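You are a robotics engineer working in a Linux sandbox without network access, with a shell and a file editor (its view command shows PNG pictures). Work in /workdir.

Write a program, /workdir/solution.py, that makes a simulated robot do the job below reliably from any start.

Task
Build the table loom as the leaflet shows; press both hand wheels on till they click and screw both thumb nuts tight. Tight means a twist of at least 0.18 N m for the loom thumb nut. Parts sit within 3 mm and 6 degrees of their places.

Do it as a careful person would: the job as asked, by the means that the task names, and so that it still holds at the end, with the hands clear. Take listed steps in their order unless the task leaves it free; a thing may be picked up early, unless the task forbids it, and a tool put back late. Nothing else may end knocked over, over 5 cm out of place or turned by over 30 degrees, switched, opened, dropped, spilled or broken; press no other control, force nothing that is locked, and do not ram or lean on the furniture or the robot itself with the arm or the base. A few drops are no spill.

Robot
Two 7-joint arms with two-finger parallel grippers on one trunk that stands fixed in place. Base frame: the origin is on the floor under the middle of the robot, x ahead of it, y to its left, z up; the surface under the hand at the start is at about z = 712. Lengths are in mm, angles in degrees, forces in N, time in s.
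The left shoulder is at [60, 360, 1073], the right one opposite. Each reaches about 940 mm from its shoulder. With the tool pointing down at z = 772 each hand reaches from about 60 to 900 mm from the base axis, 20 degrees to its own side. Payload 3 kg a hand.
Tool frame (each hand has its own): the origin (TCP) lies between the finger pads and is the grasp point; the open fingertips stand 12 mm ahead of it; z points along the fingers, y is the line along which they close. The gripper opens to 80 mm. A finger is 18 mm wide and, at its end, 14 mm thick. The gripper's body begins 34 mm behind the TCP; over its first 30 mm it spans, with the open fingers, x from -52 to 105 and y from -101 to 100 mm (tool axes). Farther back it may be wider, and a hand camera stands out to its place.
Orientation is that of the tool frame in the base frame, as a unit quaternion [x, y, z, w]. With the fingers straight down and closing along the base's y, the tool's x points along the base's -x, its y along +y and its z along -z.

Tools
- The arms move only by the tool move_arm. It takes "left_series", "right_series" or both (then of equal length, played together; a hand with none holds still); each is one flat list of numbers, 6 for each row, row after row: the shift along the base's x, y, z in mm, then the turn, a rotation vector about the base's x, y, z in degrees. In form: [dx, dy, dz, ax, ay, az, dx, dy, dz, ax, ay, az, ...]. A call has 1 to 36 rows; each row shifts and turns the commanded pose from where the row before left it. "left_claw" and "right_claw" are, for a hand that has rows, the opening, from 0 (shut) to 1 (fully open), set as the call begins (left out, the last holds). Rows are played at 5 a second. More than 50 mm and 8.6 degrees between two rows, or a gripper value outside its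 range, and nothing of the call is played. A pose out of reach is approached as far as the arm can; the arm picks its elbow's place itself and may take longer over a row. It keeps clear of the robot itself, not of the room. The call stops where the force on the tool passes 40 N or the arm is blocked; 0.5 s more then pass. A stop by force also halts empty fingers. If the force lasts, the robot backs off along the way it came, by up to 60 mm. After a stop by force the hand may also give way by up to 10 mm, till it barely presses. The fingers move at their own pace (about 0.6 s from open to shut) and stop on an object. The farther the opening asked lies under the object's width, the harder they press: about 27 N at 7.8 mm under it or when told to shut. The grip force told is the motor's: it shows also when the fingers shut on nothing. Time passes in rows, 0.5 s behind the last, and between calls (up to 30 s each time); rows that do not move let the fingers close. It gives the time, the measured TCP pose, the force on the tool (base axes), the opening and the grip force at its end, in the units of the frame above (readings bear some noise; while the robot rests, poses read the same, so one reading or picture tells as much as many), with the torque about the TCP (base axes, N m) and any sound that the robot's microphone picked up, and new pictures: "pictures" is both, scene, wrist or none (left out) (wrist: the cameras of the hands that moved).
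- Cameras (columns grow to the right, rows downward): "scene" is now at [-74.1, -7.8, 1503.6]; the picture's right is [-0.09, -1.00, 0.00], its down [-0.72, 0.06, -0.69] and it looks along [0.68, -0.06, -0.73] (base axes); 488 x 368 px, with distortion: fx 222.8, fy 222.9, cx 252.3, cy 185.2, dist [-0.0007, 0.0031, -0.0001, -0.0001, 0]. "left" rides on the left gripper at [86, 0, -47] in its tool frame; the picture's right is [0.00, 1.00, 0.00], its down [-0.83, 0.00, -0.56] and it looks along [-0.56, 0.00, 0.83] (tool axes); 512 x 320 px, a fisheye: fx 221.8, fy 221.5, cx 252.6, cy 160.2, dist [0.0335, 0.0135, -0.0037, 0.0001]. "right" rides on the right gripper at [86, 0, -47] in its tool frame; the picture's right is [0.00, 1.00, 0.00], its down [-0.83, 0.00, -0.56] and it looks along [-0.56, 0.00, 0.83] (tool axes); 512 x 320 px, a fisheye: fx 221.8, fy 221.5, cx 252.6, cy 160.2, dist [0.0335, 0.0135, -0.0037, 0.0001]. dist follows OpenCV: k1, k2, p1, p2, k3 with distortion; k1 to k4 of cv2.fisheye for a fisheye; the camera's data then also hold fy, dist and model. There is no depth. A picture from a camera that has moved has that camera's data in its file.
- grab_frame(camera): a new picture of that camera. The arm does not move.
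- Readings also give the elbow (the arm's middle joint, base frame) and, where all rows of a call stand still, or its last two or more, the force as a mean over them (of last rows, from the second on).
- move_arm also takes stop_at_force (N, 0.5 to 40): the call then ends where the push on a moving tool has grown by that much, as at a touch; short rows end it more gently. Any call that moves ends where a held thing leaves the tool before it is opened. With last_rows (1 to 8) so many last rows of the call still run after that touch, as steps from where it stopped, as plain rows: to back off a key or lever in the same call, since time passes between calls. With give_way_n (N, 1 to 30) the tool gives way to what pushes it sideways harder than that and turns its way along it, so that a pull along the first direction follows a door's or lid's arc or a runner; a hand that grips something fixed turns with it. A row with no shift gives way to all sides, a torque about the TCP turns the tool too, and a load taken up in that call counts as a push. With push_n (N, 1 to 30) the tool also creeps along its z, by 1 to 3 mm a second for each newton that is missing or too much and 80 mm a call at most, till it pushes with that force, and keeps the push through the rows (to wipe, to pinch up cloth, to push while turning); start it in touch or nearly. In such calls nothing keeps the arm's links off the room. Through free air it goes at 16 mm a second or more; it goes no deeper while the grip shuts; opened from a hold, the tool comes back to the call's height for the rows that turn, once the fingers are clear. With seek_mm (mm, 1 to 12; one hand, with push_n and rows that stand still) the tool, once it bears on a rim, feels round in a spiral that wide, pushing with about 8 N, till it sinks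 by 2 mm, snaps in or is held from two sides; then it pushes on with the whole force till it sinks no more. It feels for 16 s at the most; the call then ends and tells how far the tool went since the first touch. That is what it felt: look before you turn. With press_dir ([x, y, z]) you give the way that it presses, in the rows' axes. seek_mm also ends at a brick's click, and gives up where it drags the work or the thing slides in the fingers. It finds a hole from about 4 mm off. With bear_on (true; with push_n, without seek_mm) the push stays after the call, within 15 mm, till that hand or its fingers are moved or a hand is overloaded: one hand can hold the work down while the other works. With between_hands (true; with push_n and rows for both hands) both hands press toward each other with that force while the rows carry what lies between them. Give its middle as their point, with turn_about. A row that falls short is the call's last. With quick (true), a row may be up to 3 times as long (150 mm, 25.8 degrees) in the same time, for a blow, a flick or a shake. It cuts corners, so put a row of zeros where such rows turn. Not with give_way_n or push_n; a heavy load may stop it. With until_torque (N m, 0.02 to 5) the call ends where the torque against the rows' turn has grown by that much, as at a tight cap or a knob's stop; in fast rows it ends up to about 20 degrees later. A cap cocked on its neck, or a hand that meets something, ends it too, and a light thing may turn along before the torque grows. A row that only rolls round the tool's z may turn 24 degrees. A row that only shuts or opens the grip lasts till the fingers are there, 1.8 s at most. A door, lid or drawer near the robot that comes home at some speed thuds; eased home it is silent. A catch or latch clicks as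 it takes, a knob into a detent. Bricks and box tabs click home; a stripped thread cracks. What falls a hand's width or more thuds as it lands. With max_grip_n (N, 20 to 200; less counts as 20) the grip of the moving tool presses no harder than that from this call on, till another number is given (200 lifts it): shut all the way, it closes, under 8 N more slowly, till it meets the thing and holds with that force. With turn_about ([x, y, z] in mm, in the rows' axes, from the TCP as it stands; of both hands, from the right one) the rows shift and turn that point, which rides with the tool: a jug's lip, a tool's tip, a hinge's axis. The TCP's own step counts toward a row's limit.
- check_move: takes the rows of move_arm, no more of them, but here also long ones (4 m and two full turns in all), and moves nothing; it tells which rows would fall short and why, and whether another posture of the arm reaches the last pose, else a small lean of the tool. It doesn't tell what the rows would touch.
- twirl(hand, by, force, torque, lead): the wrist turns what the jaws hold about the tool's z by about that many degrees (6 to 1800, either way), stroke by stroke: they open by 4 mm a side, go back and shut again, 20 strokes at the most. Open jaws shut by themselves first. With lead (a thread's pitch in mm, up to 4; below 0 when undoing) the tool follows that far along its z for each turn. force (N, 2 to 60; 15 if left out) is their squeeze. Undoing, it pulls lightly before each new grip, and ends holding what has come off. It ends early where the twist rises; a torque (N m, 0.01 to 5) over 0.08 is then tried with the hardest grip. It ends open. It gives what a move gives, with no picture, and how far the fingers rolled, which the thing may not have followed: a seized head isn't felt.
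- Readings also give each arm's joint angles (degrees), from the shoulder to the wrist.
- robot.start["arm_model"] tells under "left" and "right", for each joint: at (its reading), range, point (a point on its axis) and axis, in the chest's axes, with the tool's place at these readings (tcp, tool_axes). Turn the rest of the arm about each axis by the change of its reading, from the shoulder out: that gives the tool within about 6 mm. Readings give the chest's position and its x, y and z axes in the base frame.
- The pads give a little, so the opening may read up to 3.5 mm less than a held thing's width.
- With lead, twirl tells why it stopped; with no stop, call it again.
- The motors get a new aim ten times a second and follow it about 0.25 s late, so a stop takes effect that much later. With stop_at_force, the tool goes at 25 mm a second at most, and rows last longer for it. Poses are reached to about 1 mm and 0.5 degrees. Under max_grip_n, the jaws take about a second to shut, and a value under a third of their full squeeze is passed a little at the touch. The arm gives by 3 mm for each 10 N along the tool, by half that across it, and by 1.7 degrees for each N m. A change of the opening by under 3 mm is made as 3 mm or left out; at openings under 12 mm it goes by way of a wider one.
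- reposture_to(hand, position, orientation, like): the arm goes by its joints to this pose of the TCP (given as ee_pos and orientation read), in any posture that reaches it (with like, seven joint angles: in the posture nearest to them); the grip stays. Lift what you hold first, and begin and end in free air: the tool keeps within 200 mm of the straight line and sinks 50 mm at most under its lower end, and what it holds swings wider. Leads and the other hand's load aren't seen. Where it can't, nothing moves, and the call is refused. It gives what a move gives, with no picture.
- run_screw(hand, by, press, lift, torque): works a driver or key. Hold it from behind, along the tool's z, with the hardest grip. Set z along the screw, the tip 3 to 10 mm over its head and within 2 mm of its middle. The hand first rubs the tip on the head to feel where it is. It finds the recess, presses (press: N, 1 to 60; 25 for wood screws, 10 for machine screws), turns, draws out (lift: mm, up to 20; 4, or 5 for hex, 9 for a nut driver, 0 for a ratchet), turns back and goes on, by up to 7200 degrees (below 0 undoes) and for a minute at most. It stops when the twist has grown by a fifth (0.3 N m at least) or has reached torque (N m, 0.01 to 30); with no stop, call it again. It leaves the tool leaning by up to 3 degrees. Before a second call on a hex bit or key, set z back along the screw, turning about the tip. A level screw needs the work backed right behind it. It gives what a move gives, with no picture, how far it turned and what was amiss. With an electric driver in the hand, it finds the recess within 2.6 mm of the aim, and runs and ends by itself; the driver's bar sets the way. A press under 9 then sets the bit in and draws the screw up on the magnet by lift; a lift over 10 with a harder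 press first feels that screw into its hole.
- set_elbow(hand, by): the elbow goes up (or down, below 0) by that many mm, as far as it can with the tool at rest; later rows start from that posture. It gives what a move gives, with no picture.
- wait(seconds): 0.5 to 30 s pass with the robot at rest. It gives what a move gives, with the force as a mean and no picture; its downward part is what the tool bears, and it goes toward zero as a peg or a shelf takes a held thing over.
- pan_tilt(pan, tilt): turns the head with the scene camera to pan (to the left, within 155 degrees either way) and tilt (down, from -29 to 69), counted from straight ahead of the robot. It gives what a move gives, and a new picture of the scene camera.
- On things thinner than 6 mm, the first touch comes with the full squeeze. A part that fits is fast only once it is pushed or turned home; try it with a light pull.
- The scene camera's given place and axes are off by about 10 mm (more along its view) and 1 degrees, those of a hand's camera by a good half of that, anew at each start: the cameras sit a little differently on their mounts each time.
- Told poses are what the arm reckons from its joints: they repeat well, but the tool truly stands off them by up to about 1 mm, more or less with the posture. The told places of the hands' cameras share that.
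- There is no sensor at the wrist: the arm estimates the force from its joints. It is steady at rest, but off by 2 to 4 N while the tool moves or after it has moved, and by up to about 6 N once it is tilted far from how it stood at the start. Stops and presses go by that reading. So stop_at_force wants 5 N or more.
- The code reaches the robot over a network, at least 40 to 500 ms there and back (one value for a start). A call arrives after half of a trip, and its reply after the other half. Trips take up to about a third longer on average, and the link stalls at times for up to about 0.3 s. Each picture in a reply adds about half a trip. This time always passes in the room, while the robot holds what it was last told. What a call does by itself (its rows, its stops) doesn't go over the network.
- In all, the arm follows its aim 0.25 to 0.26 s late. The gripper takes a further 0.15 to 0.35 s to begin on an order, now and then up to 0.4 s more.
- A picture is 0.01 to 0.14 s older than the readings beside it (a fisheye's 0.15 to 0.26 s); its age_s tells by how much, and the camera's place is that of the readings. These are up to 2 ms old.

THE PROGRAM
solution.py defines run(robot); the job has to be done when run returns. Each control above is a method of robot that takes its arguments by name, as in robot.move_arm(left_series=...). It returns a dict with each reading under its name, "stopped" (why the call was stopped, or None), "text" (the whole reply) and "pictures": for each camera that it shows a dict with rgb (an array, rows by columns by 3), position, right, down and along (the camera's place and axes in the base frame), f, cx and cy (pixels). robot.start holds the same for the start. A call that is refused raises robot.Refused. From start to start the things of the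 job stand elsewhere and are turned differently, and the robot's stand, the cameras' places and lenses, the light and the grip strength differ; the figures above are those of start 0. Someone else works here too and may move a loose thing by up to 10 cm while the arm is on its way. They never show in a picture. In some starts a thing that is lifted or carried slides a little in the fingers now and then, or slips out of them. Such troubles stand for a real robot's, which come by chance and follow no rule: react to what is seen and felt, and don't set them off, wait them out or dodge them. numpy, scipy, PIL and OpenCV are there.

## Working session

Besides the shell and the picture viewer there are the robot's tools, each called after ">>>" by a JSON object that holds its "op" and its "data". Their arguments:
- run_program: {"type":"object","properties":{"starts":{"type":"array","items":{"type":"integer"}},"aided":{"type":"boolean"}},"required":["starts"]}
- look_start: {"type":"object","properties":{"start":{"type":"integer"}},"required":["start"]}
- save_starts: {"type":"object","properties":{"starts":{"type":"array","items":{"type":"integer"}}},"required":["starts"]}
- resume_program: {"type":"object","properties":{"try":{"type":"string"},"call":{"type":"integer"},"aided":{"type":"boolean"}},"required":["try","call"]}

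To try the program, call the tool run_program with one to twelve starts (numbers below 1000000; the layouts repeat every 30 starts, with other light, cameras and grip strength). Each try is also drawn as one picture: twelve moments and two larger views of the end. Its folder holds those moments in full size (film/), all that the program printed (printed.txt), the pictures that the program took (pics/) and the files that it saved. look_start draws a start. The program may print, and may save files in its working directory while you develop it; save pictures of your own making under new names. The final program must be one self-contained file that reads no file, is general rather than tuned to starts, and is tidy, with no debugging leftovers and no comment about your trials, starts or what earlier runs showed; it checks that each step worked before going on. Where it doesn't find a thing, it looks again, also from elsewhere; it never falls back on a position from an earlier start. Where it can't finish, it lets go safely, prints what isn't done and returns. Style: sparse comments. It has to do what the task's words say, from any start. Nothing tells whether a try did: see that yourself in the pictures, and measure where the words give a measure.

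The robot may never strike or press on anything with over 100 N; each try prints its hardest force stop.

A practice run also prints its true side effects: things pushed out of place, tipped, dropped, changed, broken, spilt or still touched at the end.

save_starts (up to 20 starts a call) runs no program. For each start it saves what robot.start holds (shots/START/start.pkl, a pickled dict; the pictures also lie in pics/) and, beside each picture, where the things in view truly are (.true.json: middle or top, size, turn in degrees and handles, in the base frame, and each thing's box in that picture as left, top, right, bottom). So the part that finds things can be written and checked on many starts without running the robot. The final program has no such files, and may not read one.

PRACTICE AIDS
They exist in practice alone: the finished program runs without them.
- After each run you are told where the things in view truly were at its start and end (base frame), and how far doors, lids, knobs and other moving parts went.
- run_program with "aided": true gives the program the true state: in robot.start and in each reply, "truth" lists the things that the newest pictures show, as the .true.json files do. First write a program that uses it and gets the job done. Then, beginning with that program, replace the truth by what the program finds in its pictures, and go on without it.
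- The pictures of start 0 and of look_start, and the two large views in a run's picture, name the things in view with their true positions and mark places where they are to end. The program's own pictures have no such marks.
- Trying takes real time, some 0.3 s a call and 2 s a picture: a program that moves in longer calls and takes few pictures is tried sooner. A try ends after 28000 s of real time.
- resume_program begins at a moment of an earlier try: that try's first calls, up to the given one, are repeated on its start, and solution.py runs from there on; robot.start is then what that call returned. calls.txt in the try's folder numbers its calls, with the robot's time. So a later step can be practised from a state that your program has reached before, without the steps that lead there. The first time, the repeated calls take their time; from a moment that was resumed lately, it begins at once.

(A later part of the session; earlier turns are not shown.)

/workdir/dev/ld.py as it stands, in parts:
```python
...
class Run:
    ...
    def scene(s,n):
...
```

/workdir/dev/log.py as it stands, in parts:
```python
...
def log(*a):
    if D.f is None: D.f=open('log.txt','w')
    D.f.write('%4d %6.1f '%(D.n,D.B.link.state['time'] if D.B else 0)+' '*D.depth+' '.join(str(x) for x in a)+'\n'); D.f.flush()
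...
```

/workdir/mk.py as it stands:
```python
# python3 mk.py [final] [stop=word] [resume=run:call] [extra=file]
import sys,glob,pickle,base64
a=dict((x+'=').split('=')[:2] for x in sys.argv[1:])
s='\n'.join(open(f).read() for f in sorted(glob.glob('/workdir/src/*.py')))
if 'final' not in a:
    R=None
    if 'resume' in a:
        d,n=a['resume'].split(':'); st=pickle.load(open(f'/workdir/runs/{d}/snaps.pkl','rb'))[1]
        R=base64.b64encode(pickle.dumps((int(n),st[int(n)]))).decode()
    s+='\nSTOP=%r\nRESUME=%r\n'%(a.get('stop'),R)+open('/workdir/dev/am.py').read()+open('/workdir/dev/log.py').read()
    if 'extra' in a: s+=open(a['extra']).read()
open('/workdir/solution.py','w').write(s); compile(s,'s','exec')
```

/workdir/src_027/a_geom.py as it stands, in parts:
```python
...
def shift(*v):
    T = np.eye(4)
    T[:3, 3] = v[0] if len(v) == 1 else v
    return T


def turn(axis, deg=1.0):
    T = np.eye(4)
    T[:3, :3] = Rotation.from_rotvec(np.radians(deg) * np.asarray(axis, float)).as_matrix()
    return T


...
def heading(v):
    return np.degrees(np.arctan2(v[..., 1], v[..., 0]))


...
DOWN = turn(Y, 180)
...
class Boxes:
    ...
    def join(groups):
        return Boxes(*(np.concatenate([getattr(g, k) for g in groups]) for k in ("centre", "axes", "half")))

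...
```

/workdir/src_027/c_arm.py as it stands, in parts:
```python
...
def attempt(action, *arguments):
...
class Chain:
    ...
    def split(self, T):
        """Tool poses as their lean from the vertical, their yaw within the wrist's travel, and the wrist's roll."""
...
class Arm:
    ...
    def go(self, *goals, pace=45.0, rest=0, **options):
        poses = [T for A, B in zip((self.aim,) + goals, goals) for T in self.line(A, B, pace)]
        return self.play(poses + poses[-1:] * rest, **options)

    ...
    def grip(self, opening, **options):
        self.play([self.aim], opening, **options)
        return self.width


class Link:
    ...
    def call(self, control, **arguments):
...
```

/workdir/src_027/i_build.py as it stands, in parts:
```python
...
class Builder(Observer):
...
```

```bash
cd /workdir && cat > dev/t32.py <<'E'
import re,sys
def show(run,a,b):
    print('==',run)
    for l in open(f'/workdir/runs/{run}/log.txt'):
        w=l.split()
        if len(w)<3 or not a<=int(w[0])<=b: continue
        if w[2]=='watch':
            its=[m.group(0).replace(' ','') for m in re.finditer(r'(\w+)\[(-?\d+), (-?\d+), (-?\d+)\] t(\d+)',l) if m.group(1)!='heddle']
            if its or w[3]!='move': print(w[0],' '.join(w[3:6]),*its[:6])
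        elif w[2]=='.': print(w[0],'   ',re.sub(r'.*F \[','F[',l.strip())[:110])
        else: print(w[0],*w[2:5])
for x in sys.argv[1:]:
    r,a,b=x.split(':'); show(r,int(a),int(b))
E
python3 dev/t32.py 027_start127:710:731 027_start130:570:594 027_start134:626:640 027_start135:486:502
```

```text
== 027_start127
710 claw w 23.6
711 stroke w 23.6
712 claw w 33.6
714 claw w 25.1
715 stroke w 25.1
716 claw w 34.0
718 claw w 25.1
719 stroke w 23.8 key[66,86,46]t47
719     F[-1.6 1.1 0.6] T -0.18 w 23.8 stopped in row 8 (right hand): the torque grew by the amount asked; the command
720 claw w 33.6 key[67,83,47]t46
721 move w 33.6 key[120,69,-9]t89
721 twist right -0.14
722 claw w 24.3 key[61,-100,51]t0
722     F[-2.5 1.2 2.5] T -0.24 w 24.3
723     F[-1.3 0.3 1.2] T -0.28 w 23.9
724     F[-0.5 0.0 0.5] T -0.3 w 23.6
725     F[-0.8 -1.7 0.4] T -0.04 w 23.4
726     F[-1.2 -1.5 0.3] T 0.04 w 23.4
727     F[-2.9 -0.7 -1.9] T 0.16 w 23.4
728     F[-3.1 -1.3 0.9] T 0.2 w 23.4
729     F[-2.8 -1.1 1.2] T 0.16 w 23.4
730 claw w 34.4 key[120,70,-9]t84
730     F[-3.6 -1.7 1.8] T -0.07 w 34.4
731     F[-3.0 -0.7 0.6] T -0.13 w 34.4
731 twist -> False
== 027_start130
570 twist right -0.04
571 claw w 25.2
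571     F[-0.9 0.9 0.6] T 0.01 w 25.2
572     F[0.2 0.6 1.8] T 0.06 w 25.2
573     F[-1.2 1.1 3.0] T 0.08 w 25.2
574     F[0.3 -0.3 0.7] T 0.11 w 25.2
575     F[-0.3 -0.3 3.0] T 0.05 w 25.2
576     F[0.5 -1.0 0.9] T 0.06 w 25.2
577     F[0.6 -1.1 2.2] T 0.07 w 25.2
578     F[-0.1 0.9 2.5] T 0.04 w 25.2
579     F[-0.2 0.6 3.3] T 0.07 w 25.2
580     F[-0.3 -2.0 2.5] T 0.2 w 25.2
581     F[-1.3 1.0 1.8] T 0.18 w 25.2
582     F[0.7 -0.9 1.0] T 0.19 w 24.8
583     F[0.4 -1.2 1.7] T 0.15 w 24.8
584     F[-0.1 0.3 3.0] T 0.07 w 24.8
585     F[-0.8 0.1 2.3] T -0.08 w 24.5
586     F[-0.5 0.0 1.8] T -0.17 w 24.1
587 claw w 33.8
587     F[-0.4 0.5 1.8] T -0.11 w 33.8
588     F[-1.6 -0.2 2.5] T 0.07 w 33.8
588 twist -> False
589 claw w 23.8
590 stroke w 24.1 beam[-8,-100,29]t90 key[55,-87,47]t39
590     F[6.6 5.9 3.2] T 0.19 w 24.1 stopped in row 4 (right hand): the torque grew by the amount asked; the commanded
591 claw w 33.8 key[-110,-66,-6]t90 key[-64,-100,51]t25
591     F[-0.6 0.8 2.9] T -0.03 w 33.8 heard: thud
592 move w 33.8 key[-110,-66,-6]t90 key[-64,-100,51]t25
592 twist right -0.02
593 claw w 24.5 rod[-1,-62,41]t90 key[-110,-66,-6]t90 key[-64,-100,51]t25 key[-28,426,46]t12
593     F[2.7 0.8 7.2] T -0.37 w 24.5 heard: thud, thud
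594 move w 24.1 key[-110,-66,-6]t90 key[-64,-100,51]t25 key[-58,100,50]t0 key[-519,1072,-602]t150
594     F[-1.2 0.1 7.0] T -0.14 w 24.1 heard: thud, thud
== 027_start134
626 claw w 33.8
628 claw w 25.0
629 stroke w 25.2
629     F[-0.9 0.0 0.7] T -0.16 w 25.2 stopped in row 4 (right hand): the torque grew by the amount asked; the command
630 claw w 34.0
631 twist right -0.12
632 claw w 24.5 key[60,113,45]t22 key[59,-99,49]t0
632     F[-1.8 -0.6 0.6] T -0.03 w 24.5
633 move w 23.5 beam[-9,100,28]t90 beam[-9,-100,28]t90 key[38,175,1]t69
633     F[-1.1 0.5 0.7] T 0.23 w 23.5
634 move w 23.5 key[38,180,-1]t90
634     F[-0.5 1.1 1.3] T 0.07 w 23.5
635     F[-1.5 0.9 1.0] T 0.12 w 23.5
636     F[-1.1 0.8 0.9] T 0.28 w 23.5
637 move w 23.5 wheel[-83,-99,28]t90
637     F[-0.7 0.5 0.9] T 0.34 w 23.5
638     F[-0.7 1.8 0.8] T 0.36 w 23.5
639 claw w 34.5
639     F[-0.2 1.4 0.6] T -0.03 w 34.5
640     F[-0.3 0.6 0.3] T -0.17 w 34.5
640 twist -> True
== 027_start135
487 claw w 25.2
488 stroke w 24.1
488     F[0.6 2.0 -0.5] T 0.13 w 24.1 stopped in row 10 (right hand): the torque grew by the amount asked; the command
489 claw w 33.7
490 twist right -0.04
491 claw w 25.2
491     F[0.5 -0.8 -0.7] T -0.07 w 25.2
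492     F[-0.1 0.3 -0.6] T 0.17 w 24.8
493     F[3.2 1.5 -0.2] T 0.13 w 24.8
494     F[1.0 0.1 -0.3] T 0.02 w 24.4
495 move w 24.1 beam[-11,-99,28]t90 key[65,-94,46]t63
495     F[1.8 0.9 -0.9] T -0.01 w 24.1
496 move w 23.7 key[58,103,49]t2 key[65,-93,47]t68
496     F[1.0 0.6 -0.8] T -0.05 w 23.7
497 move w 23.3 beam[-8,-99,28]t90 key[-44,83,47]t144 key[64,-94,48]t72
497     F[0.9 1.0 -1.6] T 0.21 w 23.3
498 move w 23.3 key[-62,101,49]t0 key[-44,83,47]t144
498     F[1.7 0.1 -2.6] T 0.3 w 23.3
499 move w 23.3 key[-62,101,49]t0 key[-44,83,47]t144 key[64,-93,48]t78
499     F[-0.4 0.9 -1.3] T 0.29 w 23.3
500 move w 23.3 key[-62,101,49]t0 key[-44,83,47]t144
500     F[0.9 1.1 -0.6] T 0.3 w 23.3
501 claw w 34.4 key[-62,101,49]t0 key[-44,83,47]t144
501     F[0.9 2.2 -1.2] T -0.09 w 34.4
502 move w 34.4 key[-62,101,49]t0 key[-44,83,47]t144
502     F[1.0 1.7 0.9] T -0.04 w 34.4
502 twist -> True
```

```bash
cd /workdir && sed -n '481,492p' runs/027_start135/calls.txt | cut -c1-200; python3 dev/t32.py 027_start138:500:515 027_start138:612:666 | grep -v claw | cut -c1-70 | awk '{printf "%s | ", $0} END {print ""}' | sed 's/  */ /g; s/F\[[^]]*\]//g'; python3 dev/t32.py 027_start132:540:613 | grep -v claw | cut -c1-70 | awk '{printf "%s | ", $0} END {print ""}' | sed 's/  */ /g; s/F\[[^]]*\]//g'
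```

```text
481 946.9 s move_arm
482 951.8 s move_arm
483 953.5 s move_arm
484 958.8 s move_arm
485 960.1 s move_arm
486 964.9 s move_arm
487 966.8 s move_arm
488 970.0 s move_arm
489 971.3 s move_arm
490 974.0 s move_arm
491 975.5 s move_arm
492 976.6 s move_arm
== 027_start138 | 500 stroke w 24.4 | 500  T 0.05 w 24.4 stopped in row 9 (right hand): t | 502 twist right -0.18 | 503  T -0.25 w 24.6 | 504  T -0.11 w 24.1 | 505  T -0.26 w 23.7 | 506  T 0.0 w 23.5 | 507  T 0.05 w 23.5 | 508  T 0.18 w 23.5 | 509  T 0.18 w 23.5 | 510  T 0.22 w 23.5 | 511  T -0.09 w 33.6 | 512  T -0.19 w 33.6 | 512 twist -> True | 515 kit [717.7 -111.3 | 515 track nut (v515) | 515 track nut (v515) | 515 shows_seated -> True | 515 turned 2310 | 515 ===== near nut | 515 carry nut[-103.0 -385.3 | 515 inspect nut[-103.0 -385.3 | == 027_start138 | 612  T 0.15 w 23.5 | 613  T 0.12 w 23.5 | 614 move w 23.5 key[-62,-99,50]t0 key[58,-100,50]t0 | 614  T 0.17 w 23.5 | 615  T 0.18 w 23.5 | 616  T 0.13 w 23.9 | 617  T 0.21 w 24.4 | 618  T 0.06 w 24.6 | 619  T 0.02 w 24.8 | 620  T 0.12 w 25.0 | 621  T 0.15 w 25.2 | 622  T -0.03 w 25.2 | 623  T -0.02 w 25.2 | 624  T 0.05 w 25.2 | 625  T 0.11 w 25.0 | 626  T -0.16 w 24.8 | 627  T -0.17 w 34.6 | 628  T -0.04 w 34.6 | 628 twist -> False | 630 stroke w 24.6 | 630  T -0.16 w 24.6 stopped in row 3 (right hand): | 632 twist right -0.08 | 633  T -0.17 w 23.5 | 634  T 0.35 w 23.7 | 635  T 0.25 w 23.9 | 636  T 0.13 w 24.4 | 637  T -0.1 w 34.2 | 638  T -0.19 w 34.2 | 638 twist -> False | 640 stroke w 23.7 | 640  T 0.03 w 23.7 stopped in row 2 (right hand): t | 642 twist right -0.09 | 643  T -0.08 w 23.5 | 644  T 0.14 w 23.5 | 645  T 0.1 w 23.9 | 646  T 0.13 w 24.1 | 647  T 0.18 w 24.6 | 648  T 0.18 w 24.8 | 649  T 0.24 w 25.0 | 650  T 0.19 w 25.2 | 651  T 0.05 w 25.2 |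 652  T -0.14 w 34.2 | 653  T -0.31 w 34.2 | 653 twist -> False | 655 stroke w 23.7 | 655  T -0.03 w 23.7 stopped in row 2 (right hand) | 657 twist right -0.12 | 658  T -0.18 w 23.5 | 659  T 0.09 w 23.5 | 660  T 0.15 w 23.5 | 661  T 0.18 w 23.9 | 662  T 0.37 w 24.4 | 663  T 0.19 w 24.6 | 664  T -0.2 w 34.6 | 665  T -0.08 w 34.6 | 665 twist -> True | 
== 027_start132 | 540 stroke w 25.1 | 540  T 0.2 w 25.1 stopped in row 4 (right hand): t | 542 twist right 0.15 | 543  T 0.15 w 23.5 | 544  T 0.21 w 23.5 | 545  T 0.1 w 23.5 | 546  T 0.2 w 23.5 | 547  T 0.11 w 23.5 | 548  T 0.09 w 23.5 | 549  T 0.06 w 23.5 | 550  T 0.19 w 23.5 | 551  T 0.21 w 23.5 | 552  T 0.15 w 23.5 | 553  T 0.13 w 23.5 | 554  T 0.12 w 23.5 | 555  T 0.26 w 23.5 | 556  T 0.3 w 23.5 | 557  T 0.23 w 23.5 | 558  T 0.24 w 34.6 | 559  T 0.16 w 34.6 | 559 twist -> False | 561 stroke w 23.8 | 561  T 0.35 w 23.8 stopped in row 4 (right hand): t | 563 twist right 0.12 | 564  T 0.11 w 24.8 | 565  T 0.16 w 24.8 | 566  T -0.05 w 24.8 | 567  T 0.13 w 24.8 | 568  T 0.28 w 24.8 | 569  T 0.09 w 24.8 | 570  T 0.23 w 24.8 | 571  T 0.26 w 24.8 | 572  T 0.2 w 24.8 | 573  T 0.16 w 24.8 | 574  T 0.0 w 24.8 | 575  T -0.01 w 24.8 | 576  T 0.13 w 24.8 | 577  T 0.23 w 24.8 | 578  T 0.29 w 24.8 | 579  T 0.26 w 33.8 | 580  T 0.13 w 33.8 | 580 twist -> False | 582 stroke w 24.8 | 582  T 0.2 w 24.8 stopped in row 8 (right hand): th | 584 twist right 0.13 | 585  T 0.27 w 25.1 | 586  T 0.39 w 25.1 | 587  T 0.24 w 25.1 | 588  T 0.19 w 25.1 | 589  T 0.16 w 25.1 | 590  T 0.15 w 25.1 | 591 move w 25.1 rod[-2,-63,40]t90 | 591  T 0.0 w 25.1 | 592  T 0.08 w 25.1 | 593  T 0.05 w 25.1 | 594  T 0.11 w 25.1 | 595  T 0.15 w 25.1 | 596  T 0.05 w 25.1 | 597  T 0.1 w 25.1 | 598  T 0.15 w 25.1 | 599  T 0.1 w 25.1 | 600  T 0.1 w 34.0 | 601  T 0.2 w 34.0 |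 601 twist -> False | 603 stroke w 24.8 | 603  T 0.32 w 24.8 stopped in row 9 (right hand): t | 605 twist right 0.13 | 606  T 0.18 w 23.8 | 607  T 0.12 w 23.5 | 608  T 0.37 w 23.5 | 609  T 0.45 w 23.5 | 610  T 0.55 w 23.5 | 611  T 0.51 w 23.5 | 612  T 0.14 w 33.5 | 613  T 0.2 w 33.5 | 613 twist -> True | 
```

```bash
cd /workdir && cat > dev/x10.py <<'E'

# experiment: what throws the keys out
SEENK=[None]
def chk(self,label):
    r=self.link.call('grab_frame',camera='scene'); out=[]
    for t in r['truth']:
        c=np.array(t['centre'])-self.scene.kit[:3,3].round()
        if 'key' in t['name'] and (abs(c[2]-50)>2 or t['tilt']>4): out.append((c.astype(int).tolist(),t['tilt']))
    n=sum('key' in t['name'] for t in r['truth'])
    if (n,len(out))!=SEENK[0]: print('   KEYS',label,n,out); SEENK[0]=n,len(out)
def build(self):
    arm=self.arms[1]; S=arm.aim=arm.pose; S=shift(S[:3,3])@turn(Z,heading(-S[:3,0]))@DOWN
    at=lambda a:S@turn(Z,a)
    rd=lambda:'%.2f/%.1f'%(arm.torque,arm.width)
    chk(self,'start'); arm.go(at(15)); out=[rd()]; arm.grip(0,max_grip_n=45); out.append(rd()); rest=arm.torque
    arm.go(at(60)); a=60
    for a in range(63,170,3):
        arm.go(at(a)); out.append(rd())
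        if arm.torque-rest>0.3: break
    arm.grip(34); print('approach',a,*out,rd()); chk(self,'approach')
    f=(a-5)%30+60
    for name,N,off,by,steps,reps in (('flat45',45,0,9,3,8),('flat20fast',20,0,9,1,5),('flat70',70,0,8,2,5),('close10',36,10,0,0,4),('close-10',36,-10,0,0,4),('slipfast',20,0,90,1,6),('slipslow',36,0,30,10,4)):
        out=[]
        for k in range(reps):
            arm.go(at(f+off)); o=[rd()]; arm.grip(0,max_grip_n=N); o.append(rd())
            for s in range(steps): arm.go(at(f+off+by*(s+1)/steps)); o.append(rd())
            arm.grip(34); o.append(rd()); chk(self,name+str(k))
            if k<2: print(name,*o)
Builder.build=lambda self: attempt(build,self)
Builder.undone=lambda self: []
E
python3 mk.py resume=027_start135:430 extra=dev/x10.py
```

```text
(no output)
```

>>> {"op": "resume_program", "data": {"try": "027_start135", "call": 486, "aided": true}}

```text
start 135: the program ran to its end; ended at 1246 s after 236 calls; force stops 0; side effects: none; picture: runs/028_start135/film.png
truly, at the start (base frame, mm): loom side middle [665.0, 235.0, 784.0], turned 0.0 degrees; loom side middle [665.0, 175.0, 784.0], turned 0.0 degrees; loom beam middle [727.0, -284.0, 731.0], turned -90.0 degrees; loom rod middle [735.0, -404.0, 726.0], turned -90.0 degrees; blue heddle middle [740.0, 115.0, 757.0], turned -90.0 degrees; loom beam middle [727.0, -344.0, 731.0], turned -90.0 degrees; loom rod middle [735.0, -454.0, 726.0], turned -90.0 degrees; yellow heddle middle [740.0, 60.0, 757.0], turned -90.0 degrees; bearing key middle [612.0, 287.0, 725.0], turned -90.0 degrees; bearing key middle [603.0, -45.0, 731.0], turned -60.0 degrees; bearing key middle [502.0, 121.0, 725.0], turned -78.0 degrees; bearing key middle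 [563.0, 90.0, 731.0], turned -105.0 degrees; loom top bar middle [543.0, -80.0, 731.0], turned 0.0 degrees; loom shuttle middle [511.0, -228.0, 726.0], turned -112.0 degrees; loom hand wheel middle [580.0, -284.0, 738.0], turned -90.0 degrees; loom thumb nut middle [573.0, -473.0, 724.0], turned -100.0 degrees
truly, at the end (base frame, mm): loom side middle [777.0, -111.0, 788.0], turned 89.0 degrees; loom side middle [657.0, -110.0, 788.0], turned -91.0 degrees; loom beam middle [710.0, -11.0, 762.0], turned -90.0 degrees; loom rod middle [717.0, -48.0, 774.0], turned -90.0 degrees; blue heddle middle [718.0, -94.0, 791.0], turned -90.0 degrees; loom beam middle [709.0, -210.0, 762.0], turned -90.0 degrees; loom rod middle [717.0, -172.0, 774.0], turned -90.0 degrees; yellow heddle middle [717.0, -126.0, 791.0], turned -90.0 degrees; bearing key middle [658.0, -10.0, 783.0], turned 90.0 degrees; bearing key middle [778.0, -10.0, 783.0], turned -91.0 degrees; bearing key middle [656.0, -210.0, 783.0], turned -91.0 degrees; bearing key middle [712.0, -293.0, 731.0], turned 101.0 degrees; loom top bar middle [718.0, -110.0, 839.0], turned -91.0 degrees; loom shuttle middle [512.0, -228.0, 726.0], turned -112.0 degrees; loom hand wheel middle [636.0, -11.0, 762.0], turned -90.0 degrees; loom thumb nut middle [574.0, -473.0, 724.0], turned -101.0 degrees
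   KEYS start 4 []
approach 63 -0.10/33.7 -0.12/24.8 0.24/23.3 0.03/34.4
flat45 0.01/34.4 0.00/25.2 0.22/24.8 0.11/24.8 0.09/24.4 0.01/34.4
flat45 0.03/34.4 0.03/25.2 0.19/24.8 0.06/24.8 0.00/24.4 -0.08/34.4
flat20fast -0.01/34.8 0.00/25.5 -0.14/24.8 -0.08/34.0
flat20fast -0.12/34.0 -0.09/25.2 -0.01/25.2 -0.03/34.0
flat70 0.04/34.0 0.05/25.2 0.18/25.2 0.01/24.8 -0.10/33.7
flat70 -0.06/33.7 -0.08/25.2 0.15/25.2 0.14/24.8 -0.03/33.7
close10 -0.12/33.7 -0.10/24.8 -0.12/34.8
close10 -0.13/34.8 -0.11/24.8 -0.12/34.8
close-10 -0.02/34.8 -0.01/24.4 -0.03/34.8
close-10 -0.03/34.8 -0.03/24.4 -0.03/34.8
slipfast -0.07/34.8 -0.08/25.5 0.03/25.2 -0.06/34.4
slipfast -0.12/34.4 -0.15/25.2 0.16/25.2 0.03/34.4
   KEYS slipslow0 4 [([-7, -182, -3], 180)]
slipslow 0.02/34.0 0.02/25.2 0.28/25.2 0.22/25.2 0.17/24.8 0.09/24.8 0.07/24.4 0.02/24.1 -0.01/23.7 0.06/23.7 0.37/23.3 0.43/23.3 -0.04/34.4
slipslow -0.13/34.4 -0.10/24.8 0.26/25.2 0.22/25.2 0.13/25.2 0.17/24.8 0.09/24.8 0.01/24.4 0.01/24.1 -0.09/23.7 -0.06/23.7 0.23/23.3 -0.03/34.4
The loom is built.
```

```bash
cd /workdir && python3 - <<'E'
s=open('dev/x10.py').read()
i=s.index("    f=(a-5)"); j=s.index("Builder.build=")
s=s[:i]+'''    f=58
    for name,off,by,dwell in TESTS:
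        arm.go(at(f+off)); o=[rd()]; arm.grip(0,max_grip_n=45); o.append(rd())
        if by: arm.go(at(f+off+by)); o.append(rd())
        for _ in range(3 if dwell else 0): self.link.call('wait',seconds=dwell/3); o.append(rd())
        arm.grip(34); o.append(rd()); print(name,off,by,*o); chk(self,name)
TESTS=[('d',30,3,30),('d',12,3,30),('d',0,0,30),('d',0,6,30),('d',-20,3,30),('d',-15,3,30),('d',-11,3,30),('d',-7,3,30),('d',-4,3,30),('d',0,6,30),('d',0,9,30),('d',0,12,30)]
'''+s[j:]
open('dev/x11.py','w').write(s)
E
python3 mk.py resume=027_start135:430 extra=dev/x11.py
```

```text
(no output)
```

>>> {"op": "resume_program", "data": {"try": "027_start135", "call": 486, "aided": true}}

```text
start 135: the program ran to its end; ended at 1423 s after 102 calls; force stops 0; side effects: none; picture: runs/029_start135/film.png
truly, at the start (base frame, mm): loom side middle [665.0, 235.0, 784.0], turned 0.0 degrees; loom side middle [665.0, 175.0, 784.0], turned 0.0 degrees; loom beam middle [727.0, -284.0, 731.0], turned -90.0 degrees; loom rod middle [735.0, -404.0, 726.0], turned -90.0 degrees; blue heddle middle [740.0, 115.0, 757.0], turned -90.0 degrees; loom beam middle [727.0, -344.0, 731.0], turned -90.0 degrees; loom rod middle [735.0, -454.0, 726.0], turned -90.0 degrees; yellow heddle middle [740.0, 60.0, 757.0], turned -90.0 degrees; bearing key middle [612.0, 287.0, 725.0], turned -90.0 degrees; bearing key middle [603.0, -45.0, 731.0], turned -60.0 degrees; bearing key middle [502.0, 121.0, 725.0], turned -78.0 degrees; bearing key middle [563.0, 90.0, 731.0], turned -105.0 degrees; loom top bar middle [543.0, -80.0, 731.0], turned 0.0 degrees; loom shuttle middle [511.0, -228.0, 726.0], turned -112.0 degrees; loom hand wheel middle [580.0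, -284.0, 738.0], turned -90.0 degrees; loom thumb nut middle [573.0, -473.0, 724.0], turned -100.0 degrees
truly, at the end (base frame, mm): loom side middle [778.0, -111.0, 788.0], turned 90.0 degrees; loom side middle [658.0, -110.0, 788.0], turned -90.0 degrees; loom beam middle [711.0, -10.0, 762.0], turned -90.0 degrees; loom rod middle [719.0, -49.0, 774.0], turned -90.0 degrees; blue heddle middle [718.0, -95.0, 791.0], turned -90.0 degrees; loom beam middle [710.0, -210.0, 762.0], turned -90.0 degrees; loom rod middle [718.0, -172.0, 774.0], turned -90.0 degrees; yellow heddle middle [718.0, -126.0, 791.0], turned -90.0 degrees; bearing key middle [658.0, -10.0, 783.0], turned 90.0 degrees; bearing key middle [778.0, -11.0, 783.0], turned -90.0 degrees; bearing key middle [657.0, -211.0, 783.0], turned -90.0 degrees; bearing key middle [777.0, -211.0, 783.0], turned -90.0 degrees; loom top bar middle [719.0, -110.0, 839.0], turned -90.0 degrees; loom shuttle middle [512.0, -228.0, 726.0], turned -112.0 degrees; loom hand wheel middle [637.0, -10.0, 762.0], turned -90.0 degrees; loom thumb nut middle [573.0, -473.0, 724.0], turned -101.0 degrees
   KEYS start 4 []
approach 63 -0.10/33.7 -0.12/24.8 0.24/23.3 0.03/34.4
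d 30 3 0.01/34.4 0.00/25.2 0.22/24.8 0.11/24.8 0.07/24.8 0.00/24.8 0.05/34.0
d 12 3 -0.02/34.0 -0.01/24.1 0.37/24.1 0.13/24.1 0.14/24.1 0.13/24.1 0.04/34.0
d 0 0 0.02/34.0 0.00/24.1 -0.02/24.1 -0.03/24.1 -0.03/24.1 0.01/34.0
d 0 6 0.01/34.0 0.01/24.1 0.00/23.7 -0.09/23.3 -0.07/23.3 -0.01/23.3 -0.03/34.4
d -20 3 -0.08/34.4 -0.07/24.8 0.18/25.2 -0.02/25.2 -0.04/25.2 -0.04/25.2 -0.12/34.0
d -15 3 -0.10/34.0 -0.10/25.2 0.15/25.2 0.02/25.2 0.00/25.2 -0.04/25.2 -0.08/34.0
d -11 3 -0.10/34.0 -0.08/25.2 0.10/24.8 -0.04/24.8 -0.06/24.8 -0.10/24.8 -0.08/34.0
d -7 3 -0.07/34.0 -0.07/24.8 0.02/24.4 -0.06/24.4 -0.09/24.4 -0.11/24.4 -0.10/34.8
d -4 3 -0.10/34.8 -0.09/24.4 0.01/24.4 -0.07/24.4 -0.09/24.4 -0.11/24.4 -0.06/34.4
d 0 6 -0.04/34.4 -0.05/24.1 -0.10/23.7 -0.04/23.7 -0.04/23.7 -0.09/23.3 -0.03/34.4
d 0 9 0.04/34.4 0.03/24.1 0.30/23.3 0.07/23.3 0.12/23.3 0.04/23.3 -0.02/34.4
d 0 12 -0.04/34.4 -0.03/24.1 0.22/23.3 0.04/23.3 0.03/23.3 -0.07/23.3 -0.10/34.4
The loom is built.
```

```bash
cd /workdir && python3 - <<'E'
s=open('dev/x10.py').read()
i=s.index("    f=(a-5)"); j=s.index("Builder.build=")
s=s[:i]+'''    f=62; rng=np.random.default_rng(0)
    for name,lo,hi,by,reps in (('climb',-2,2,16,36),('descend',-24,-14,14,12)):
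        for k in range(reps):
            a=f+rng.uniform(lo,hi); b=by*rng.uniform(.5,1.2)
            arm.go(at(a)); arm.grip(0,max_grip_n=45); w=arm.width
            arm.go(at(a+b)); T,w2=arm.torque,arm.width
            arm.grip(34); print('%d:%.1f>%.1f %.2f'%(b,w,w2,T-arm.torque),end=' | ')
            if k%4==3: chk(self,name+str(k))
        print()
'''+s[j:]
open('dev/x11.py','w').write(s)
E
python3 mk.py resume=027_start135:430 extra=dev/x11.py
```

```text
(no output)
```

>>> {"op": "resume_program", "data": {"try": "027_start135", "call": 486, "aided": true}}

```text
start 135: the program ran to its end; ended at 1225 s after 211 calls; force stops 0; side effects: none; picture: runs/030_start135/film.png
truly, at the start (base frame, mm): loom side middle [665.0, 235.0, 784.0], turned 0.0 degrees; loom side middle [665.0, 175.0, 784.0], turned 0.0 degrees; loom beam middle [727.0, -284.0, 731.0], turned -90.0 degrees; loom rod middle [735.0, -404.0, 726.0], turned -90.0 degrees; blue heddle middle [740.0, 115.0, 757.0], turned -90.0 degrees; loom beam middle [727.0, -344.0, 731.0], turned -90.0 degrees; loom rod middle [735.0, -454.0, 726.0], turned -90.0 degrees; yellow heddle middle [740.0, 60.0, 757.0], turned -90.0 degrees; bearing key middle [612.0, 287.0, 725.0], turned -90.0 degrees; bearing key middle [603.0, -45.0, 731.0], turned -60.0 degrees; bearing key middle [502.0, 121.0, 725.0], turned -78.0 degrees; bearing key middle [563.0, 90.0, 731.0], turned -105.0 degrees; loom top bar middle [543.0, -80.0, 731.0], turned 0.0 degrees; loom shuttle middle [511.0, -228.0, 726.0], turned -112.0 degrees; loom hand wheel middle [580.0, -284.0, 738.0], turned -90.0 degrees; loom thumb nut middle [573.0, -473.0, 724.0], turned -100.0 degrees
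truly, at the end (base frame, mm): loom side middle [778.0, -110.0, 788.0], turned 90.0 degrees; loom side middle [658.0, -110.0, 788.0], turned -90.0 degrees; loom beam middle [711.0, -10.0, 762.0], turned -90.0 degrees; loom rod middle [719.0, -48.0, 774.0], turned -90.0 degrees; blue heddle middle [718.0, -94.0, 791.0], turned -90.0 degrees; loom beam middle [711.0, -210.0, 762.0], turned -90.0 degrees; loom rod middle [718.0, -172.0, 774.0], turned -90.0 degrees; yellow heddle middle [718.0, -126.0, 791.0], turned -90.0 degrees; bearing key middle [657.0, -10.0, 783.0], turned 90.0 degrees; bearing key middle [778.0, -10.0, 783.0], turned -90.0 degrees; bearing key middle [657.0, -210.0, 783.0], turned -90.0 degrees; bearing key middle [777.0, -210.0, 783.0], turned -90.0 degrees; loom top bar middle [719.0, -110.0, 839.0], turned -90.0 degrees; loom shuttle middle [512.0, -228.0, 726.0], turned -112.0 degrees; loom hand wheel middle [637.0, -10.0, 762.0], turned -90.0 degrees; loom thumb nut middle [573.0, -473.0, 724.0], turned -101.0 degrees
   KEYS start 4 []
approach 63 -0.10/33.7 -0.12/24.8 0.24/23.3 0.03/34.4
11:23.3>23.3 0.43 | 8:24.4>23.7 -0.07 | 18:24.1>23.7 0.58 | 16:24.8>23.3 0.21 | 18:24.8>23.3 0.46 | 8:24.8>24.1 -0.03 | 8:24.8>24.1 -0.01 | 9:24.8>24.1 -0.04 | 14:24.8>23.7 0.13 | 12:24.8>23.7 -0.08 | 9:24.8>24.4 0.05 | 15:24.8>23.7 0.17 | 12:24.8>23.7 -0.11 | 18:24.8>23.7 0.57 | 15:24.8>23.7 0.08 | 12:24.8>23.7 -0.07 | 16:24.8>23.7 -0.02 | 11:24.8>24.1 -0.06 | 17:24.8>23.3 0.35 | 12:24.8>23.7 -0.04 | 11:24.8>23.7 -0.02 | 11:24.8>23.7 -0.04 | 17:24.8>23.3 0.26 | 14:24.8>23.7 -0.10 | 17:25.2>23.7 -0.05 | 10:24.8>24.1 0.05 | 8:24.8>24.1 0.03 | 9:24.8>24.1 -0.01 | 16:24.8>23.3 0.18 | 8:24.8>24.4 0.06 | 10:24.8>24.1 -0.01 | 14:25.2>23.7 -0.08 | 15:24.8>23.7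 -0.04 | 18:24.8>23.3 0.23 | 9:24.8>24.4 0.06 | 18:24.8>23.7 0.39 | 
16:24.1>25.2 0.25 | 11:24.1>25.2 0.29 | 16:24.4>25.2 0.26 | 11:24.4>25.2 0.28 | 11:24.4>25.2 0.24 | 14:24.1>25.2 0.22 | 14:23.7>25.2 0.26 | 16:24.4>25.2 0.15 | 14:23.7>24.8 0.33 | 16:24.4>25.2 0.17 | 15:23.3>24.8 0.34 | 16:24.4>25.2 0.22 | 
The loom is built.
```

```bash
cd /workdir; N=14 W=130 ./S 027_start12[047]; N=8 W=130 ./S 027_start13[0127]
```

```text
== 027_start120  818 1657.5 END cpu 149
396 straighten
487 lower -> False miss[4.8 0.2 62.9 0.1 -2.1 -0.3] !!
494 lower -> False miss[0.3 -0.5 64.0 -0.4 0.2 -0.1] !!
523 lower -> False miss[0.6 0.5 16.8 -0.2 2.0 -0.2] !!
531 gauge bar v531 marks 0.22 0.28 0.53 [-1.5 -0.2 -0.3 -0.1 13.1 0] MOVED SLID TRUE err[1.8 -0.9 0.7] yaw 0/90 tilt 12.0/5
531 lower -> False miss[1.8 0.1 15.4 -0.1 12.0 0] !!
532 !! TROUBLE the bar does not go in
536 gauge bar v536 marks 0.77 0.67 1.03 [-0.1 -0.3 0.7 0.1 -6.6 -0.1] MOVED SLID TRUE err[-0.4 1.1 1.7] yaw 90.1/0 tilt 7.0/7
538 gauge bar v538 marks 0.69 0.70 1.04 [1.7 0.1 -0.4 -0.1 -0.1 0] MOVED SLID TRUE err[-0.6 -0.5 0.7] yaw 89.6/0 tilt 0.6/1
563 lower -> False miss[0.1 0.2 15.5 0 3.5 0] !!
569 gauge bar v569 marks 0.25 0.31 0.53 [-2.3 -0.2 2.6 0 12.8 -0.1] MOVED SLID TRUE err[2.8 -0.9 -0.2] yaw 180.0/90 tilt 11.6/5
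569 lower -> False miss[3.6 0.2 13.3 -0.1 11.6 0.1] !!
570 !! TROUBLE the bar does not go in
574 gauge bar v574 marks 0.80 0.44 1.05 [-1.1 0.1 -1.0 0 -6.3 -0.1] MOVED SLID TRUE err[-0.2 3.4 1.6] yaw 89.4/0 tilt 6.8/7
== 027_start124  886 1728.5 END cpu 112
58 gauge key v58 marks 0.59 0.55 0.69 [0.4 0.2 0 0 0 0] MOVED SLID TRUE err[1.1 1.2 0.9] yaw 90.1/89 tilt 0.3/0
60 gauge key v60 marks 0.66 0.57 0.62 [-0.1 0.1 -0.4 0 0.5 0] MOVED SLID TRUE err[0.7 1.6 1.0] yaw 90.0/89 tilt 0.4/1
317 straighten
637 shows_seated -> False !!
641 shows_seated -> False !!
645 shows_seated -> False !!
645 !! TROUBLE the key does not sit right
659 !! TROUBLE lost the key
659 search key key[-64.6 102.0 51.8]
669 !! TROUBLE lost the key
669 search key key[-211.3 243.1 1.6]
678 !! TROUBLE lost the key
678 search key key[-229.3 -144.1 -7.3]
686 !! TROUBLE lost the key
== 027_start127  962 1899.6 END cpu 349
38 !! TROUBLE lost the key
38 search key key[-112.6 68.7 -0.8]
215 . r [545.7 -210.1 766.8] F [0.1 -0.1 0.2] T -0.07 w 0 stopped in row 5 (right hand): the held thing left the tool; the command
215 !! TROUBLE lost the key
215 search key key[-170.1 -100.3 24.1]
219 straighten
243 . r [545.7 -210.5 841.6] F [0.4 -0.7 0] T -0.16 w 0 stopped in row 3 (right hand): the held thing left the tool; the commanded
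243 !! TROUBLE lost the key
243 search key key[-170.5 -101.1 99.1]
247 straighten
445 shows_seated -> False !!
475 straighten
513 !! TROUBLE the rod has nearly slipped out
514 . r [736.7 -453.5 763.3] F [-0.4 0.7 -0.5] T -0.17 w 0 stopped in row 1 (right hand): the held thing left the tool; the comman
== 027_start130  926 1849.8 END cpu 138
131 !! TROUBLE lost the key
131 search key key[-194.8 256.3 -1.1]
149 . l [539.4 177.6 781.3] F [-0.3 -0.9 0.2] T -0.04 w 0 stopped in row 16 (left hand): the held thing left the tool; the command
149 !! TROUBLE lost the key
149 search key key[-177.9 286.7 32.1]
153 straighten
238 gauge key v238 marks 1.42 1.42 1.42 [0.3 0.7 0.4 -0.2 0.5 0.1] MOVED SLID TRUE err[-0.8 -0.1 2.1] yaw 179.7/178 tilt 0.6/0
240 gauge key v240 marks 1.35 1.40 1.36 [0.1 -0.1 0 0 -0.2 0] MOVED SLID TRUE err[-0.1 -0.6 1.2] yaw 0.2/178 tilt 0.2/1
== 027_start131  747 1698.8 END cpu 148
64 . r [547.5 -422.2 812.7] F [0.7 0.8 0.5] T 0.22 w 0 stopped in row 13 (right hand): the held thing left the tool; the commanded
64 !! TROUBLE lost the key
64 search key key[-170.2 -310.5 61.7]
68 straighten
165 . l [634.6 131.3 770.3] F [0.1 1.3 -1.9] T -0.03 w 0 stopped in row 5 (left hand): the held thing left the tool; the commanded
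165 !! TROUBLE lost the key
165 search key key[-77.7 242.7 24.3]
170 straighten
== 027_start132  770 1578.3 END cpu 91
46 . r [559.6 -419.5 773.9] F [0.3 -1.1 2.3] T 0.04 w 0 stopped in row 3 (right hand): the held thing left the tool; the commanded
46 !! TROUBLE lost the key
46 search key key[-155.3 -310.4 33.7]
59 straighten
132 . r [735.7 -344.5 793.0] F [-0.2 0.7 0.4] T 0.17 w 0 stopped in row 2 (right hand): the held thing left the tool; the commande
132 !! TROUBLE lost the beam
132 search beam beam[11.9 -234.8 53.7]
136 straighten
== 027_start137  678 1234.8 END cpu 78
174 !! TROUBLE lost the key
174 search key key[-12.1 394.6 -7.3]
325 straighten
```

```bash
cd /workdir; grep -l twirl runs/*/calls.txt; for d in $(grep -l twirl runs/*/calls.txt | xargs -n1 dirname); do echo == $d; grep -h twirl $d/log.txt $d/printed.txt 2>/dev/null | cut -c1-260 | head -5; done; W=170 ./L 027_start124 629 680 | head -60
```

```text
runs/011_start22/calls.txt
runs/012_start22/calls.txt
runs/013_start22/calls.txt
runs/016_start22/calls.txt
runs/017_start22/calls.txt
runs/018_start22/calls.txt
runs/019_start22/calls.txt
== runs/011_start22
twirl [ 658.1 -110.3  867.2] F [0.1 0.3 2.5] M [-0.08, -0.09, -0.09] w 0.0 31.0 t 515.6 ['stops so far: 2, the hardest at 54 N', 'fingers rolled: 0.0', 'strokes: 0', 'stopped: the jaws are shut, and hold nothing']
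twirl [ 658.1 -110.4  867.2] F [0.2 0.3 2.5] M [-0.08, -0.08, -0.1] w 0.0 31.1 t 518.3 ['stops so far: 2, the hardest at 54 N', 'fingers rolled: 0.0', 'strokes: 0', 'stopped: the jaws are shut, and hold nothing']
twirl [ 658.1 -110.4  867.2] F [0.1 0.3 2.5] M [-0.07, -0.08, -0.09] w 0.0 31.7 t 521.0 ['stops so far: 2, the hardest at 54 N', 'fingers rolled: 0.0', 'strokes: 0', 'stopped: the jaws are shut, and hold nothing']
twirl [ 658.1 -110.3  867.2] F [0.2 0.3 2.4] M [-0.07, -0.07, -0.1] w 0.0 31.1 t 523.8 ['stops so far: 2, the hardest at 54 N', 'fingers rolled: 0.0', 'strokes: 0', 'stopped: the jaws are shut, and hold nothing']
twirl [ 658.1 -110.4  867.2] F [0.3 0.3 2.4] M [-0.08, -0.07, -0.1] w 0.0 31.1 t 526.5 ['stops so far: 2, the hardest at 54 N', 'fingers rolled: 0.0', 'strokes: 0', 'stopped: the jaws are shut, and hold nothing']
== runs/012_start22
twirl [ 659.  -108.9  867.4] F [-1.6  1.1  1.3] M [-0.27, -0.14, -0.16] w 0.0 25.7 t 542.7 ['heard: thud', 'stops so far: 3, the hardest at 72 N', 'fingers rolled: 130.0', 'strokes: 2', 'stopped: the grip shut on nothing']
twirl [ 659.  -108.9  867.4] F [-1.6  1.1  1.3] M [-0.28, -0.14, -0.15] w 0.0 26.1 t 545.4 ['stops so far: 3, the hardest at 72 N', 'fingers rolled: 0.0', 'strokes: 0', 'stopped: the jaws are shut, and hold nothing']
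twirl [ 659.  -108.9  867.4] F [-1.4  1.   1.2] M [-0.27, -0.14, -0.14] w 0.0 25.2 t 548.1 ['stops so far: 3, the hardest at 72 N', 'fingers rolled: 0.0', 'strokes: 0', 'stopped: the jaws are shut, and hold nothing']
twirl [ 659.  -108.9  867.4] F [-1.5  1.1  1.2] M [-0.28, -0.15, -0.15] w 0.0 25.1 t 550.8 ['stops so far: 3, the hardest at 72 N', 'fingers rolled: 0.0', 'strokes: 0', 'stopped: the jaws are shut, and hold nothing']
twirl [ 659.  -108.9  867.4] F [-1.6  1.1  1.3] M [-0.28, -0.15, -0.15] w 0.0 26.0 t 553.5 ['stops so far: 3, the hardest at 72 N', 'fingers rolled: 0.0', 'strokes: 0', 'stopped: the jaws are shut, and hold nothing']
== runs/013_start22
twirl [ 657.5 -108.9  862.5] F [0.  0.2 2.4] M [-0.15, 0.0, -0.13] w 37.7 0.0 t 564.1 ['stops so far: 2, the hardest at 54 N', 'fingers rolled: 540.0', 'strokes: 5']
twirl [ 657.5 -108.6  861.3] F [0.3 1.9 1.6] M [-0.33, 0.05, -0.11] w 37.7 0.0 t 606.2 ['stops so far: 2, the hardest at 54 N', 'fingers rolled: 540.0', 'strokes: 5']
twirl [ 656.4 -108.4  860.2] F [-0.8  0.8  0.5] M [-0.23, -0.06, -0.04] w 37.7 0.0 t 648.7 ['stops so far: 2, the hardest at 54 N', 'fingers rolled: 540.0', 'strokes: 5']
twirl [ 657.2 -108.2  858.8] F [-0.1  1.3  1.6] M [-0.22, -0.07, -0.17] w 37.7 0.1 t 691.5 ['stops so far: 2, the hardest at 54 N', 'fingers rolled: 540.0', 'strokes: 5']
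twirl [ 657.1 -108.4  858.8] F [-0.6  1.3  2.3] M [-0.24, -0.14, -0.18] w 37.7 0.1 t 705.3 ['stops so far: 2, the hardest at 54 N', 'fingers rolled: 2.0', 'strokes: 2', 'stopped: the twist at the wrist rose to the torque asked for']
== runs/016_start22
 606 1017.7  . twirl r [775.1 -109.1 862.1] F [-0.2 -1.3 0.9] w 39.3 fingers rolled: 540.0 | strokes: 5
 608 1061.9  . twirl r [775.2 -108.8 861.4] F [0.2 -0.3 2.0] w 39.8 fingers rolled: 540.0 | strokes: 5
 610 1104.6  . twirl r [775.7 -110.7 862.0] F [-0.9 0.2 0.7] w 37.7 fingers rolled: 540.0 | strokes: 5
 612 1147.5  . twirl r [775.7 -109.7 863.4] F [-1.4 1.6 1.0] w 37.5 fingers rolled: 540.0 | strokes: 5
 614 1162.6  . twirl r [775.4 -108.8 863.0] F [1.0 -0.4 2.2] w 37.5 fingers rolled: 21.0 | strokes: 2 | stopped: the twist at the wrist rose to the torque asked for
== runs/017_start22
== runs/018_start22
== runs/019_start22
629 . r [657.4 -211.6 861.2] F [-1.0 -0.5 0.1] w 34.3 
629 twist -> True
632 track nut (v632) mark 1.79 [0 0.6 0.4 -0.9 -0.7 0] 
632 track nut (v632) mark 1.79 [0.2 0.4 0.7 -1.1 -1.3 -0.1] 
632 shows_seated -> True
632 review
632 wound right False [-29.0, 34.0, 47.0, 111.0, -33.0, 49.0, -100.0] [14.0, 24.0, 0, 113.0, 0, 43.0, -121.0]
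635 track key (v635) mark 1.29 [-0.4 -0.6 -0.1 0.5 0.2 0] 
635 track key (v635) mark 1.37 [-0.6 -0.3 -0.6 1.1 -2.7 -0.6] 
635 shows_seated -> True
637 track key (v637) mark 0.25 [0 0.6 0.1 -0.6 -0.3 0.1] 
637 track key (v637) mark 0.36 [-3.0 0.2 2.0 0.8 -6.2 4.5] 
637 shows_seated -> False !!
637 wound right False [-18.0, 44.0, 46.0, 106.0, -39.0, 49.0, -102.0] [23.0, 32.0, 1.0, 108.0, 1.0, 41.0, -127.0]
641 track key (v637,v641) mark 0.27 [0.1 0.8 0.6 -0.6 -0.4 0] 
641 track key (v637,v641) mark 0.40 [-4.1 3.3 1.0 3.0 -2.4 1.0] 
641 shows_seated -> False !!
645 track key (v637,v641,v645) mark 0.29 [-0.1 1.0 -0.5 -1.2 -0.2 0.6] 
645 track key (v637,v641,v645) mark 0.39 [-4.6 2.0 0.8 0 -1.2 -0.1] 
645 shows_seated -> False !!
645 !! TROUBLE the key does not sit right
649 track key (v649) mark 1.18 [-0.4 -0.4 0 0.5 0.8 -0.1] 
649 track key (v649) mark 1.21 [-0.1 -0.9 -1.0 1.1 2.1 -0.1] 
649 shows_seated -> True
651 track key (v651) mark 1.29 [0.1 0.2 0 0.3 0 0.4] 
651 track key (v651) mark 1.30 [0.3 -0.3 -0.9 0.9 2.2 0.5] 
651 shows_seated -> True
651 turned 2310
651 ===== near left key
651 carry key[-64.6 102.0 51.8] 
651 inspect key[-64.6 102.0 51.8]
655 track key (v655) mark 0.43 [0.2 0.4 -0.1 0.2 1.1 1.0] 
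659 track key (v655,v659) mark 0.38 [0.7 0.7 1.3 1.1 1.1 1.8] 
659 identify (v655,v659) key[-62.0 104.2 9.0] mark 0.51 rival 0.48 up [0 1.0 0]
659 !! TROUBLE lost the key
659 ===== near left key
659 search key key[-64.6 102.0 51.8]
665 identify (v663) key[-211.3 243.1 1.6] mark 1.29 rival 0.85 up [0 0 1.0]
665 identify (v663) key[-213.5 4.9 -2.9] mark 0.71 rival 0.67 up [0.1 0 1.0]
665 identify (v663) key[-218.9 -114.3 -7.4] mark 0.96 rival 0.82 up [1.0 0 0]
665 identify (v663) key[-226.5 -177.1 -11.0] mark 0.77 rival 0.67 up [0 1.0 0]
665 discover -> key[60.0 100.0 51.0] key[-60.0 -100.0 51.0] key[60.0 -100.0 51.0] key[-211.3 243.1 1.6]
665 carry key[-211.3 243.1 1.6] 
665 inspect key[-211.3 243.1 1.6]
667 track key (v667) mark 0.18 [0.9 0.3 0.2 0.1 0.9 -0.7] 
669 track key (v667,v669) mark 0.23 [0.1 2.2 0.2 -1.9 0.8 -0.6] 
669 identify (v667,v669) key[-211.7 236.8 -6.0] mark 0.28 rival 0.28 up [0 0 1.0]
669 !! TROUBLE lost the key
669 ===== near left key
669 search key key[-211.3 243.1 1.6]
673 identify (v671) key[-229.3 -144.1 -7.3] mark 0.74 rival 0.73 up [1.0 0 0]
673 identify (v673,v671) key[-224.8 310.3 -7.0] mark 0.51 rival 0.36 up [0 0 1.0]
673 identify (v673,v671) key[-225.1 240.8 -7.3] mark 0.54 rival 0.47 up [0 0 1.0]
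673 identify (v673,v671) key[-230.2 -60.3 -7.0] mark 0.46 rival 0.44 up [0 0 1.0]
673 discover -> key[60.0 100.0 51.0] key[-60.0 -100.0 51.0] key[60.0 -100.0 51.0] key[-229.3 -144.1 -7.3]
673 carry key[-229.3 -144.1 -7.3] 
673 inspect key[-229.3 -144.1 -7.3]
676 track key (v676) mark 0.10 [-1.7 0.5 -0.5 -0.4 -0.3 0.5] 
678 track key (v676,v678) mark 0.13 [2.7 0.1 -0.2 0.6 0.9 -0.1] 
678 identify (v676,v678) key[-230.1 -141.9 -7.3] mark 0.17 rival 0.16 up [1.0 0 0]
```

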